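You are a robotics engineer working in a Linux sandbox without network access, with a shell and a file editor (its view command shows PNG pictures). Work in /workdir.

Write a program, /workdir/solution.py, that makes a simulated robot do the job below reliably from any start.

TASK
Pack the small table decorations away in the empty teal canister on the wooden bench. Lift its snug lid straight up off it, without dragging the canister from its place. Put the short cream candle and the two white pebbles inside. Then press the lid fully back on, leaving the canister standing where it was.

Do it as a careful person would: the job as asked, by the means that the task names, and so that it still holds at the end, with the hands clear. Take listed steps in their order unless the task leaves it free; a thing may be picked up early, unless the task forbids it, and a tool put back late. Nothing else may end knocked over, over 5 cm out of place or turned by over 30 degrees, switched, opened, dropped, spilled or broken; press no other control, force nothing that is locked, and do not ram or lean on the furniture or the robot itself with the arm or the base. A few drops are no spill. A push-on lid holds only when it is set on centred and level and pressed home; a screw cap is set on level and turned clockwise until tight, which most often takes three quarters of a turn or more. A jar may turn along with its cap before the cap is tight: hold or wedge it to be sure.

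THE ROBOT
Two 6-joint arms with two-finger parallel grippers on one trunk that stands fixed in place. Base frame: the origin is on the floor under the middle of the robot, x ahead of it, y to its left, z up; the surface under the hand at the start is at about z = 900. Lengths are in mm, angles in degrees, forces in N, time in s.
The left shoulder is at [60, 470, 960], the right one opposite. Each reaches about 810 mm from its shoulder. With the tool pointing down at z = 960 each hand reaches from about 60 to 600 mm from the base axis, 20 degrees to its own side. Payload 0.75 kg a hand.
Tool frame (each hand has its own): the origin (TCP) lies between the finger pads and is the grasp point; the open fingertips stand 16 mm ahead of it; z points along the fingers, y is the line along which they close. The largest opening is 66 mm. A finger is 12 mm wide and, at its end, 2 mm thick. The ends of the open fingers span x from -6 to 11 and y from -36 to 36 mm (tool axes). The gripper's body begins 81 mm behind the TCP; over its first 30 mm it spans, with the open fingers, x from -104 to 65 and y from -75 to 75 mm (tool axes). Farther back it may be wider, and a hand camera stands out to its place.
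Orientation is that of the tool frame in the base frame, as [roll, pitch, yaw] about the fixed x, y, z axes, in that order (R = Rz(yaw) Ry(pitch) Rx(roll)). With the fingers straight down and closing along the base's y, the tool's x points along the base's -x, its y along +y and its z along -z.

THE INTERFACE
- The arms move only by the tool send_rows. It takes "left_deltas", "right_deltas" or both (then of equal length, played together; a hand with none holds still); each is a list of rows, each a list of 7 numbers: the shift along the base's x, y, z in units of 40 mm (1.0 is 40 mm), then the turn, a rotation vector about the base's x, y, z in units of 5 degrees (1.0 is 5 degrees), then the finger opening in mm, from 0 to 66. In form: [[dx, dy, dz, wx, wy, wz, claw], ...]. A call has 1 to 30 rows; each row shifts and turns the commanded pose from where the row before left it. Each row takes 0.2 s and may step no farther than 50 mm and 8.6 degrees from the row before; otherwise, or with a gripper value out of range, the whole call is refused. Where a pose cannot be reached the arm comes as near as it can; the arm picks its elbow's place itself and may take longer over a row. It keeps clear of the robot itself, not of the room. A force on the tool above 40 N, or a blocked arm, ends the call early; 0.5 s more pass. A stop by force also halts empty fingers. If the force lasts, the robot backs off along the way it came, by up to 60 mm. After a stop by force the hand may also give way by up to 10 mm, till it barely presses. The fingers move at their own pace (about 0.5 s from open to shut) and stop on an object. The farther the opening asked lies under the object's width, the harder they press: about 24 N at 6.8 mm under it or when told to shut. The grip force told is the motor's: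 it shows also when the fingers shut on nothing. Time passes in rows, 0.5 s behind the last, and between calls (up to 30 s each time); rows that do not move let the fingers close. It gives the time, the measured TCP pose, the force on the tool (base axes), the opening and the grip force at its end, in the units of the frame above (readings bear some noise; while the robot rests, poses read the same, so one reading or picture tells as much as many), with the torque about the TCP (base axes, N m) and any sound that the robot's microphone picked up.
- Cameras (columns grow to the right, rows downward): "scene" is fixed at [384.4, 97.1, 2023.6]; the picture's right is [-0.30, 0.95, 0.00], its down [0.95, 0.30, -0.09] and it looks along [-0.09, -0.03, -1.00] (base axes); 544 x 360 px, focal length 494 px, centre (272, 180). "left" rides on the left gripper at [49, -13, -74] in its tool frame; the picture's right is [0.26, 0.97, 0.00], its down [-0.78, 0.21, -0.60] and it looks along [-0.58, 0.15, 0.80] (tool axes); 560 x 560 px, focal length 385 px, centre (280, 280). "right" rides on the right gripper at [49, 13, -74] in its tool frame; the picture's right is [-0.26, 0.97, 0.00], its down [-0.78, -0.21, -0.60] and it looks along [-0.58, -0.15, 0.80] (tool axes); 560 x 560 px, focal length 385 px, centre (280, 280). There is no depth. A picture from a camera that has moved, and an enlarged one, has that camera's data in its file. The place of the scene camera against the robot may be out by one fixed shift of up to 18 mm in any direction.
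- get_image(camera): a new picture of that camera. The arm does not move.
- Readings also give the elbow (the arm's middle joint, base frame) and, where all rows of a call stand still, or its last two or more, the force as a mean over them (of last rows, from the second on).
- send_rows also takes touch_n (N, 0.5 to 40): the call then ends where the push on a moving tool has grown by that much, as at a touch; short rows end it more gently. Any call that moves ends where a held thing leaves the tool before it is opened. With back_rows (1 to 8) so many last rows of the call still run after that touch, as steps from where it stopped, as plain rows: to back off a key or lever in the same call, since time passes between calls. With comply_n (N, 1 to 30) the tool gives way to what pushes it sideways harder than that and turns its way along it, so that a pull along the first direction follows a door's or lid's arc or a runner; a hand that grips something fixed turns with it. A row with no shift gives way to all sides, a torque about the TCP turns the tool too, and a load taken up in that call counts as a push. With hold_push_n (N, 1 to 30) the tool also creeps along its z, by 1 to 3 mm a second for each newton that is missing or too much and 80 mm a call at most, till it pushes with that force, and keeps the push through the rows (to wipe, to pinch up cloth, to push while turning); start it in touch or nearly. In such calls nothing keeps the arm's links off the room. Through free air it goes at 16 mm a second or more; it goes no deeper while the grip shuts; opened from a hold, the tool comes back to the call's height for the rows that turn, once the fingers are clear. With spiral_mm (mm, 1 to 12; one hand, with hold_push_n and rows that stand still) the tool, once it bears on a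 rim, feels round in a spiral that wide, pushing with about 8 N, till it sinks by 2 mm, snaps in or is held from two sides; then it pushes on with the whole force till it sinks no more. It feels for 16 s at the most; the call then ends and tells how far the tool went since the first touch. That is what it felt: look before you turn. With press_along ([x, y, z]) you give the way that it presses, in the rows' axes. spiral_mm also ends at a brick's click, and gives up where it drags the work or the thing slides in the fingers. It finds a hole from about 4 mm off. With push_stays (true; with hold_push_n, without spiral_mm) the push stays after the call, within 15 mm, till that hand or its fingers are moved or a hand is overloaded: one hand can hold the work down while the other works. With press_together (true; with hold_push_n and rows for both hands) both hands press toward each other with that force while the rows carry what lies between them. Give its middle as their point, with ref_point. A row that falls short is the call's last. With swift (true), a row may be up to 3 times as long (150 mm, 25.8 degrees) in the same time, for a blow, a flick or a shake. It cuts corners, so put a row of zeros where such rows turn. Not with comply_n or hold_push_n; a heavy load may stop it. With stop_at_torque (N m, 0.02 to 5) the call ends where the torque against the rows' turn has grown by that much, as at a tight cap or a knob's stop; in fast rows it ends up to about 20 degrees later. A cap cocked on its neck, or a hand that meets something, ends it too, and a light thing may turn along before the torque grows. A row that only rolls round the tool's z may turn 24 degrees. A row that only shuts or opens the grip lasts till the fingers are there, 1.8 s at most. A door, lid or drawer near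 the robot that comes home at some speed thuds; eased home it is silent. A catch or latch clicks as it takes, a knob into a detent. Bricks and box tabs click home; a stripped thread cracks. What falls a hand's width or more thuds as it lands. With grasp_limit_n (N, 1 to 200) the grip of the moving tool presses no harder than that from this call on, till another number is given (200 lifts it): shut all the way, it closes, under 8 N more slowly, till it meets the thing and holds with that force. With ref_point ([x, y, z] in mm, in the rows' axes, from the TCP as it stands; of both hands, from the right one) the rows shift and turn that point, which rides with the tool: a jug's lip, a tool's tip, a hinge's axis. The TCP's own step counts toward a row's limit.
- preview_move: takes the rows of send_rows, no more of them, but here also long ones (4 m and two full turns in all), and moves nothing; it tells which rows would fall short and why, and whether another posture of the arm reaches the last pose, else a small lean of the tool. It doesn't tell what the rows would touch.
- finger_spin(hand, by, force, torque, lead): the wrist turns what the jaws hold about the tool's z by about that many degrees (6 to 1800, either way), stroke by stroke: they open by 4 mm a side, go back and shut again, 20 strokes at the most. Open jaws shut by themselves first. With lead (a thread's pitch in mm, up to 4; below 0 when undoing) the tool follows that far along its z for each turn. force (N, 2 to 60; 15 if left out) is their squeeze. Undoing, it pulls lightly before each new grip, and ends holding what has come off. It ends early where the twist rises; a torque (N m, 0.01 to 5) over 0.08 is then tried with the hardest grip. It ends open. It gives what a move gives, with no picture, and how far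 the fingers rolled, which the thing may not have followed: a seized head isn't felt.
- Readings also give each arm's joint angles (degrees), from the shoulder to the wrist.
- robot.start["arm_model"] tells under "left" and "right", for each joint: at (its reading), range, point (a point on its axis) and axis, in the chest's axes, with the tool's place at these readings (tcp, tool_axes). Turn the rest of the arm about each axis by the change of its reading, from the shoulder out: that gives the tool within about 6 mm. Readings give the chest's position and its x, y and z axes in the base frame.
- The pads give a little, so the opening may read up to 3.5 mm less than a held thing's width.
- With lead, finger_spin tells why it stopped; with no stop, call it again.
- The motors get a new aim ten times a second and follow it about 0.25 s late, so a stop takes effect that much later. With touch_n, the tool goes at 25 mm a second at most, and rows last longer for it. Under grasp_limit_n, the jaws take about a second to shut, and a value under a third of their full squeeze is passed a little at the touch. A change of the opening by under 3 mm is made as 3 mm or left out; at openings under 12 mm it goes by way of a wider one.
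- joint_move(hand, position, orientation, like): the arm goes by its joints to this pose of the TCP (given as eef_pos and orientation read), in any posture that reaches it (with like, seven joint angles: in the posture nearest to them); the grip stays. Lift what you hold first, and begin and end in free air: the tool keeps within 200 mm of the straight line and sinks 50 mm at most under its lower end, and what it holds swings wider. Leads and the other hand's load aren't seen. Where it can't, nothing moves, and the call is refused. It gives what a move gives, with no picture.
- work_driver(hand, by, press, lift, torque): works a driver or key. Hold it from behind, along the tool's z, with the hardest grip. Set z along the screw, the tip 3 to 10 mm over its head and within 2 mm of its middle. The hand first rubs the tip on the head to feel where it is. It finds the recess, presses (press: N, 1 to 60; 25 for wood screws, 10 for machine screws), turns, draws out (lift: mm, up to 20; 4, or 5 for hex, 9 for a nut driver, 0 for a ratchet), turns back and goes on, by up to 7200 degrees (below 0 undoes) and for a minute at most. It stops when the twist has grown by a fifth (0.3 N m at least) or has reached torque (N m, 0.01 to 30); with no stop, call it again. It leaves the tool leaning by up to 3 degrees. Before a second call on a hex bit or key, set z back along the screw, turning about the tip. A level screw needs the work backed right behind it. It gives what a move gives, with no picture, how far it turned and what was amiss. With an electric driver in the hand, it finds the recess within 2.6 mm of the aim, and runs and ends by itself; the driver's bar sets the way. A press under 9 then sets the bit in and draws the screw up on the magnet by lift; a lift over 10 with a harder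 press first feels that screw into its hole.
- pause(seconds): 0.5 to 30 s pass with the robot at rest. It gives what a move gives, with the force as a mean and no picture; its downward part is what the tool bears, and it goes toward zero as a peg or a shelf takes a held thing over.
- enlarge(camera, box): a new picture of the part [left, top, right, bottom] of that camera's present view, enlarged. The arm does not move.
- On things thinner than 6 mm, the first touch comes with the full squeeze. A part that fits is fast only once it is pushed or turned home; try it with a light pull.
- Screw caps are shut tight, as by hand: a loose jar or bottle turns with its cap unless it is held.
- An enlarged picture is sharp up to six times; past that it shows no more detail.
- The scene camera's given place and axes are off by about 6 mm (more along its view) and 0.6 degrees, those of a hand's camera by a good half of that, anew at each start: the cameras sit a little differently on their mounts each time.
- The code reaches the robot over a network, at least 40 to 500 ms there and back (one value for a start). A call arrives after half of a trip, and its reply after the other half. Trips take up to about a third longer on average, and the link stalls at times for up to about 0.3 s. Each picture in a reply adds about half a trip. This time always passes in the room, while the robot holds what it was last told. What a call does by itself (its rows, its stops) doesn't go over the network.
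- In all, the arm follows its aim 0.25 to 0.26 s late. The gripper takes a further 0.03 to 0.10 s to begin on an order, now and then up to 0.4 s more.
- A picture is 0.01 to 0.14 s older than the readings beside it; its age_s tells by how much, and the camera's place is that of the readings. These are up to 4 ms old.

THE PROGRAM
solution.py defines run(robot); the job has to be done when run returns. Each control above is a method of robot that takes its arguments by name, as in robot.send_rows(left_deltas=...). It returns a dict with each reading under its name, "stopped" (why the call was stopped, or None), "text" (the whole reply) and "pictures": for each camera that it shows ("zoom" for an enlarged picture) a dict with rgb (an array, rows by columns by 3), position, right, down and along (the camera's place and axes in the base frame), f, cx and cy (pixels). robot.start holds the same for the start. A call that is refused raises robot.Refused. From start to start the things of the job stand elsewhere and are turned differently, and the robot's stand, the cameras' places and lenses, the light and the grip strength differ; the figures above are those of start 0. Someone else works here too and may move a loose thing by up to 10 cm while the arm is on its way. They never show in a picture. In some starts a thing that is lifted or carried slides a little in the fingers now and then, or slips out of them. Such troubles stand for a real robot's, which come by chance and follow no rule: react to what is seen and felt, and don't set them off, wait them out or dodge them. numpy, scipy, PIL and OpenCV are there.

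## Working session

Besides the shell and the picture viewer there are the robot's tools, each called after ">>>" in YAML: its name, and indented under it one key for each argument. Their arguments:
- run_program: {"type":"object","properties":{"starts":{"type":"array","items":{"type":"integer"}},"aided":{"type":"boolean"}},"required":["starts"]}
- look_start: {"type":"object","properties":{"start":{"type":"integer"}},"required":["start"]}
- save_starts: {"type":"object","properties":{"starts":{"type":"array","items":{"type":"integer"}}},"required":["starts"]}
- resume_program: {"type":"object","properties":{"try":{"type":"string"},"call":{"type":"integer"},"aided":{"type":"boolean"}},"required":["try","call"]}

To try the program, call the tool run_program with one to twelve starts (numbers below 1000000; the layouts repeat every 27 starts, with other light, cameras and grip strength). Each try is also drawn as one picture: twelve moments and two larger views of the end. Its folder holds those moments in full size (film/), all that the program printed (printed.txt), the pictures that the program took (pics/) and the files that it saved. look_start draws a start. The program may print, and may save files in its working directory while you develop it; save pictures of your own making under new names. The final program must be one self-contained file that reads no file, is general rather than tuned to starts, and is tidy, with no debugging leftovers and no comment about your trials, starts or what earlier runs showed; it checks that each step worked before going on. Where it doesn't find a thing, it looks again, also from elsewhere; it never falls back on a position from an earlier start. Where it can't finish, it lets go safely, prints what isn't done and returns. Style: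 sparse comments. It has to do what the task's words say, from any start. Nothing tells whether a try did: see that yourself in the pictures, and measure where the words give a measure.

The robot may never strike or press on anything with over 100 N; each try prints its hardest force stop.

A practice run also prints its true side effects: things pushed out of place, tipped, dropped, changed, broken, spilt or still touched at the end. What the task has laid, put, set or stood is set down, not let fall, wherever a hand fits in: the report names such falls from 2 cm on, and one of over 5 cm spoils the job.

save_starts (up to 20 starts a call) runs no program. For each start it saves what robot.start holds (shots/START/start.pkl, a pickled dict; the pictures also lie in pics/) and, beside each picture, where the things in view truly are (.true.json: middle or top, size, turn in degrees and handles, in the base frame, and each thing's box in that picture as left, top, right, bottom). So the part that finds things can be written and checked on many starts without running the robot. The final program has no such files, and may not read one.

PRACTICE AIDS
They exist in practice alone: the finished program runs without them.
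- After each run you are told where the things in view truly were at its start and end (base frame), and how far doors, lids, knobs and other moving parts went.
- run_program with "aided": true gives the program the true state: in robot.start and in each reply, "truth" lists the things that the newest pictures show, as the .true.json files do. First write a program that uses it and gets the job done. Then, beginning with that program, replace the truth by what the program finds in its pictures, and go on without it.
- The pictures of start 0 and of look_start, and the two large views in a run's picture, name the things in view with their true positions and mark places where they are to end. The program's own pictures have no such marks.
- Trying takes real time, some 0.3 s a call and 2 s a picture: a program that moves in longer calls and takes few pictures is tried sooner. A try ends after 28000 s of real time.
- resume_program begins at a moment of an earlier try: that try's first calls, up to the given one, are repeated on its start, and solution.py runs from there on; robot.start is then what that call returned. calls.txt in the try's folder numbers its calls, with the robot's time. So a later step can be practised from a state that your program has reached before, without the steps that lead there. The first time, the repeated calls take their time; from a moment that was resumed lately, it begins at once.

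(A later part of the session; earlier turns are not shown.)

View /workdir/dev/v.png

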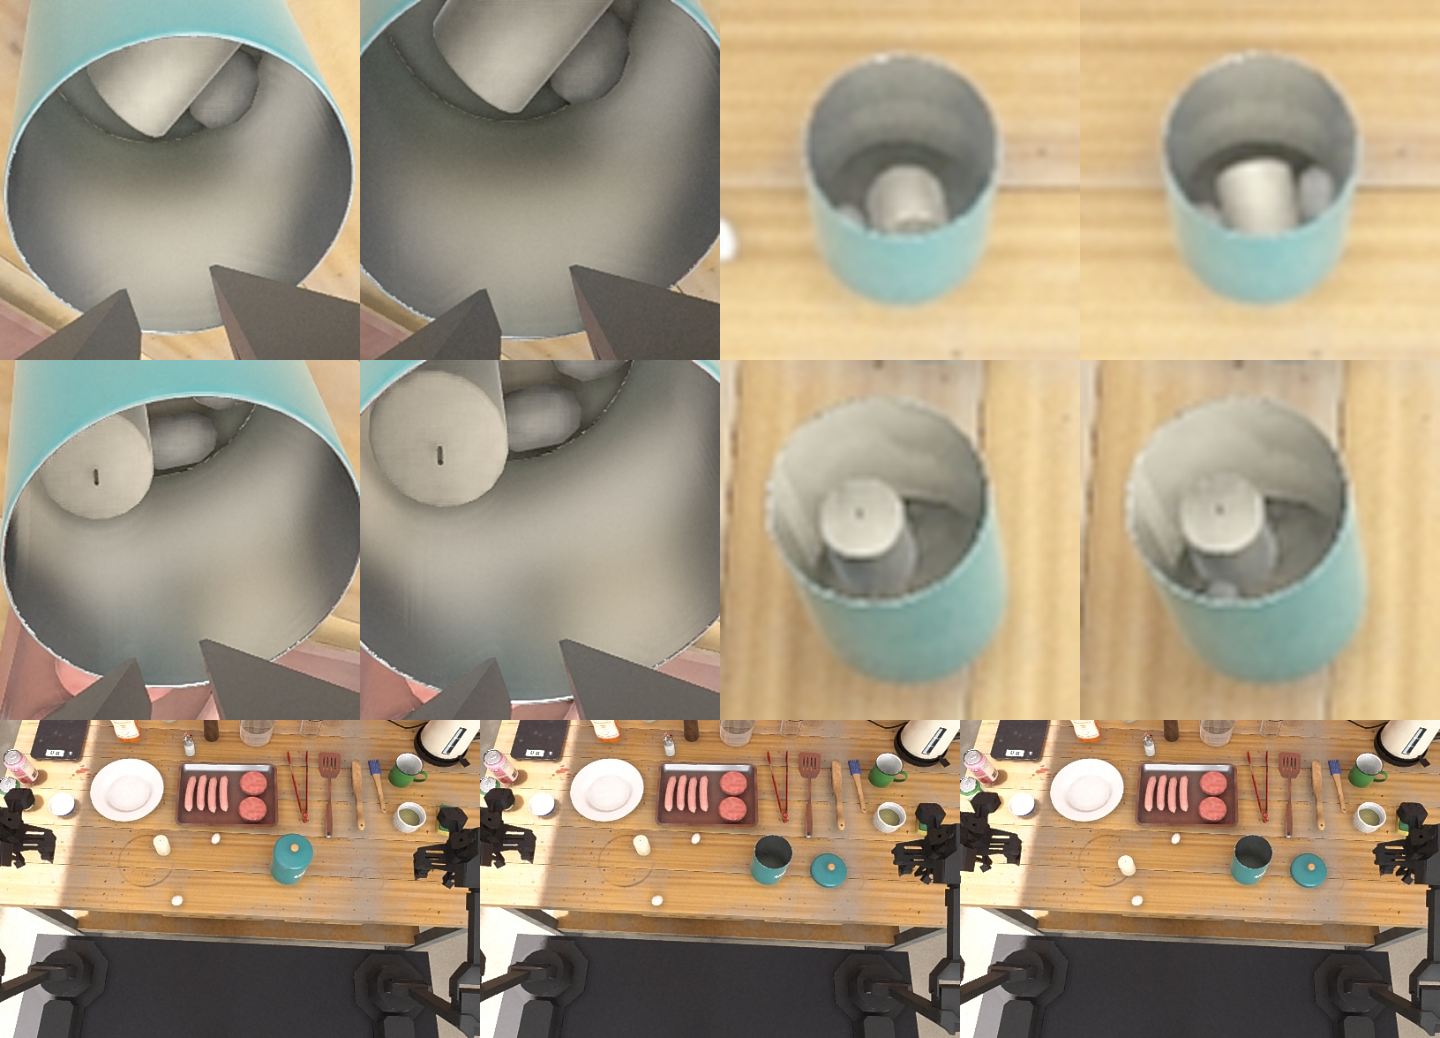

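```bash
cd /workdir && md5sum solution.py runs/040_start16632/solution.py runs/037_start20/solution.py && grep -nE "truth|pickle|imwrite|\bopen\(|debug" solution.py; cat runs/037_start*/printed.txt runs/038_start*/printed.txt runs/040_start*/printed.txt | sort | uniq -c
```

```text
1c075994f27ee5c7e0b32f6e63185959  solution.py
1c075994f27ee5c7e0b32f6e63185959  runs/040_start16632/solution.py
1c075994f27ee5c7e0b32f6e63185959  runs/037_start20/solution.py
     31 The decorations are packed and the lid is on.
      1 Trying again: the candle has slid down in the fingers.
      2 Trying again: the candle is not where it was.
      2 Trying again: the candle slipped out of the fingers.
      3 Trying again: the lid slipped out of the fingers.
```

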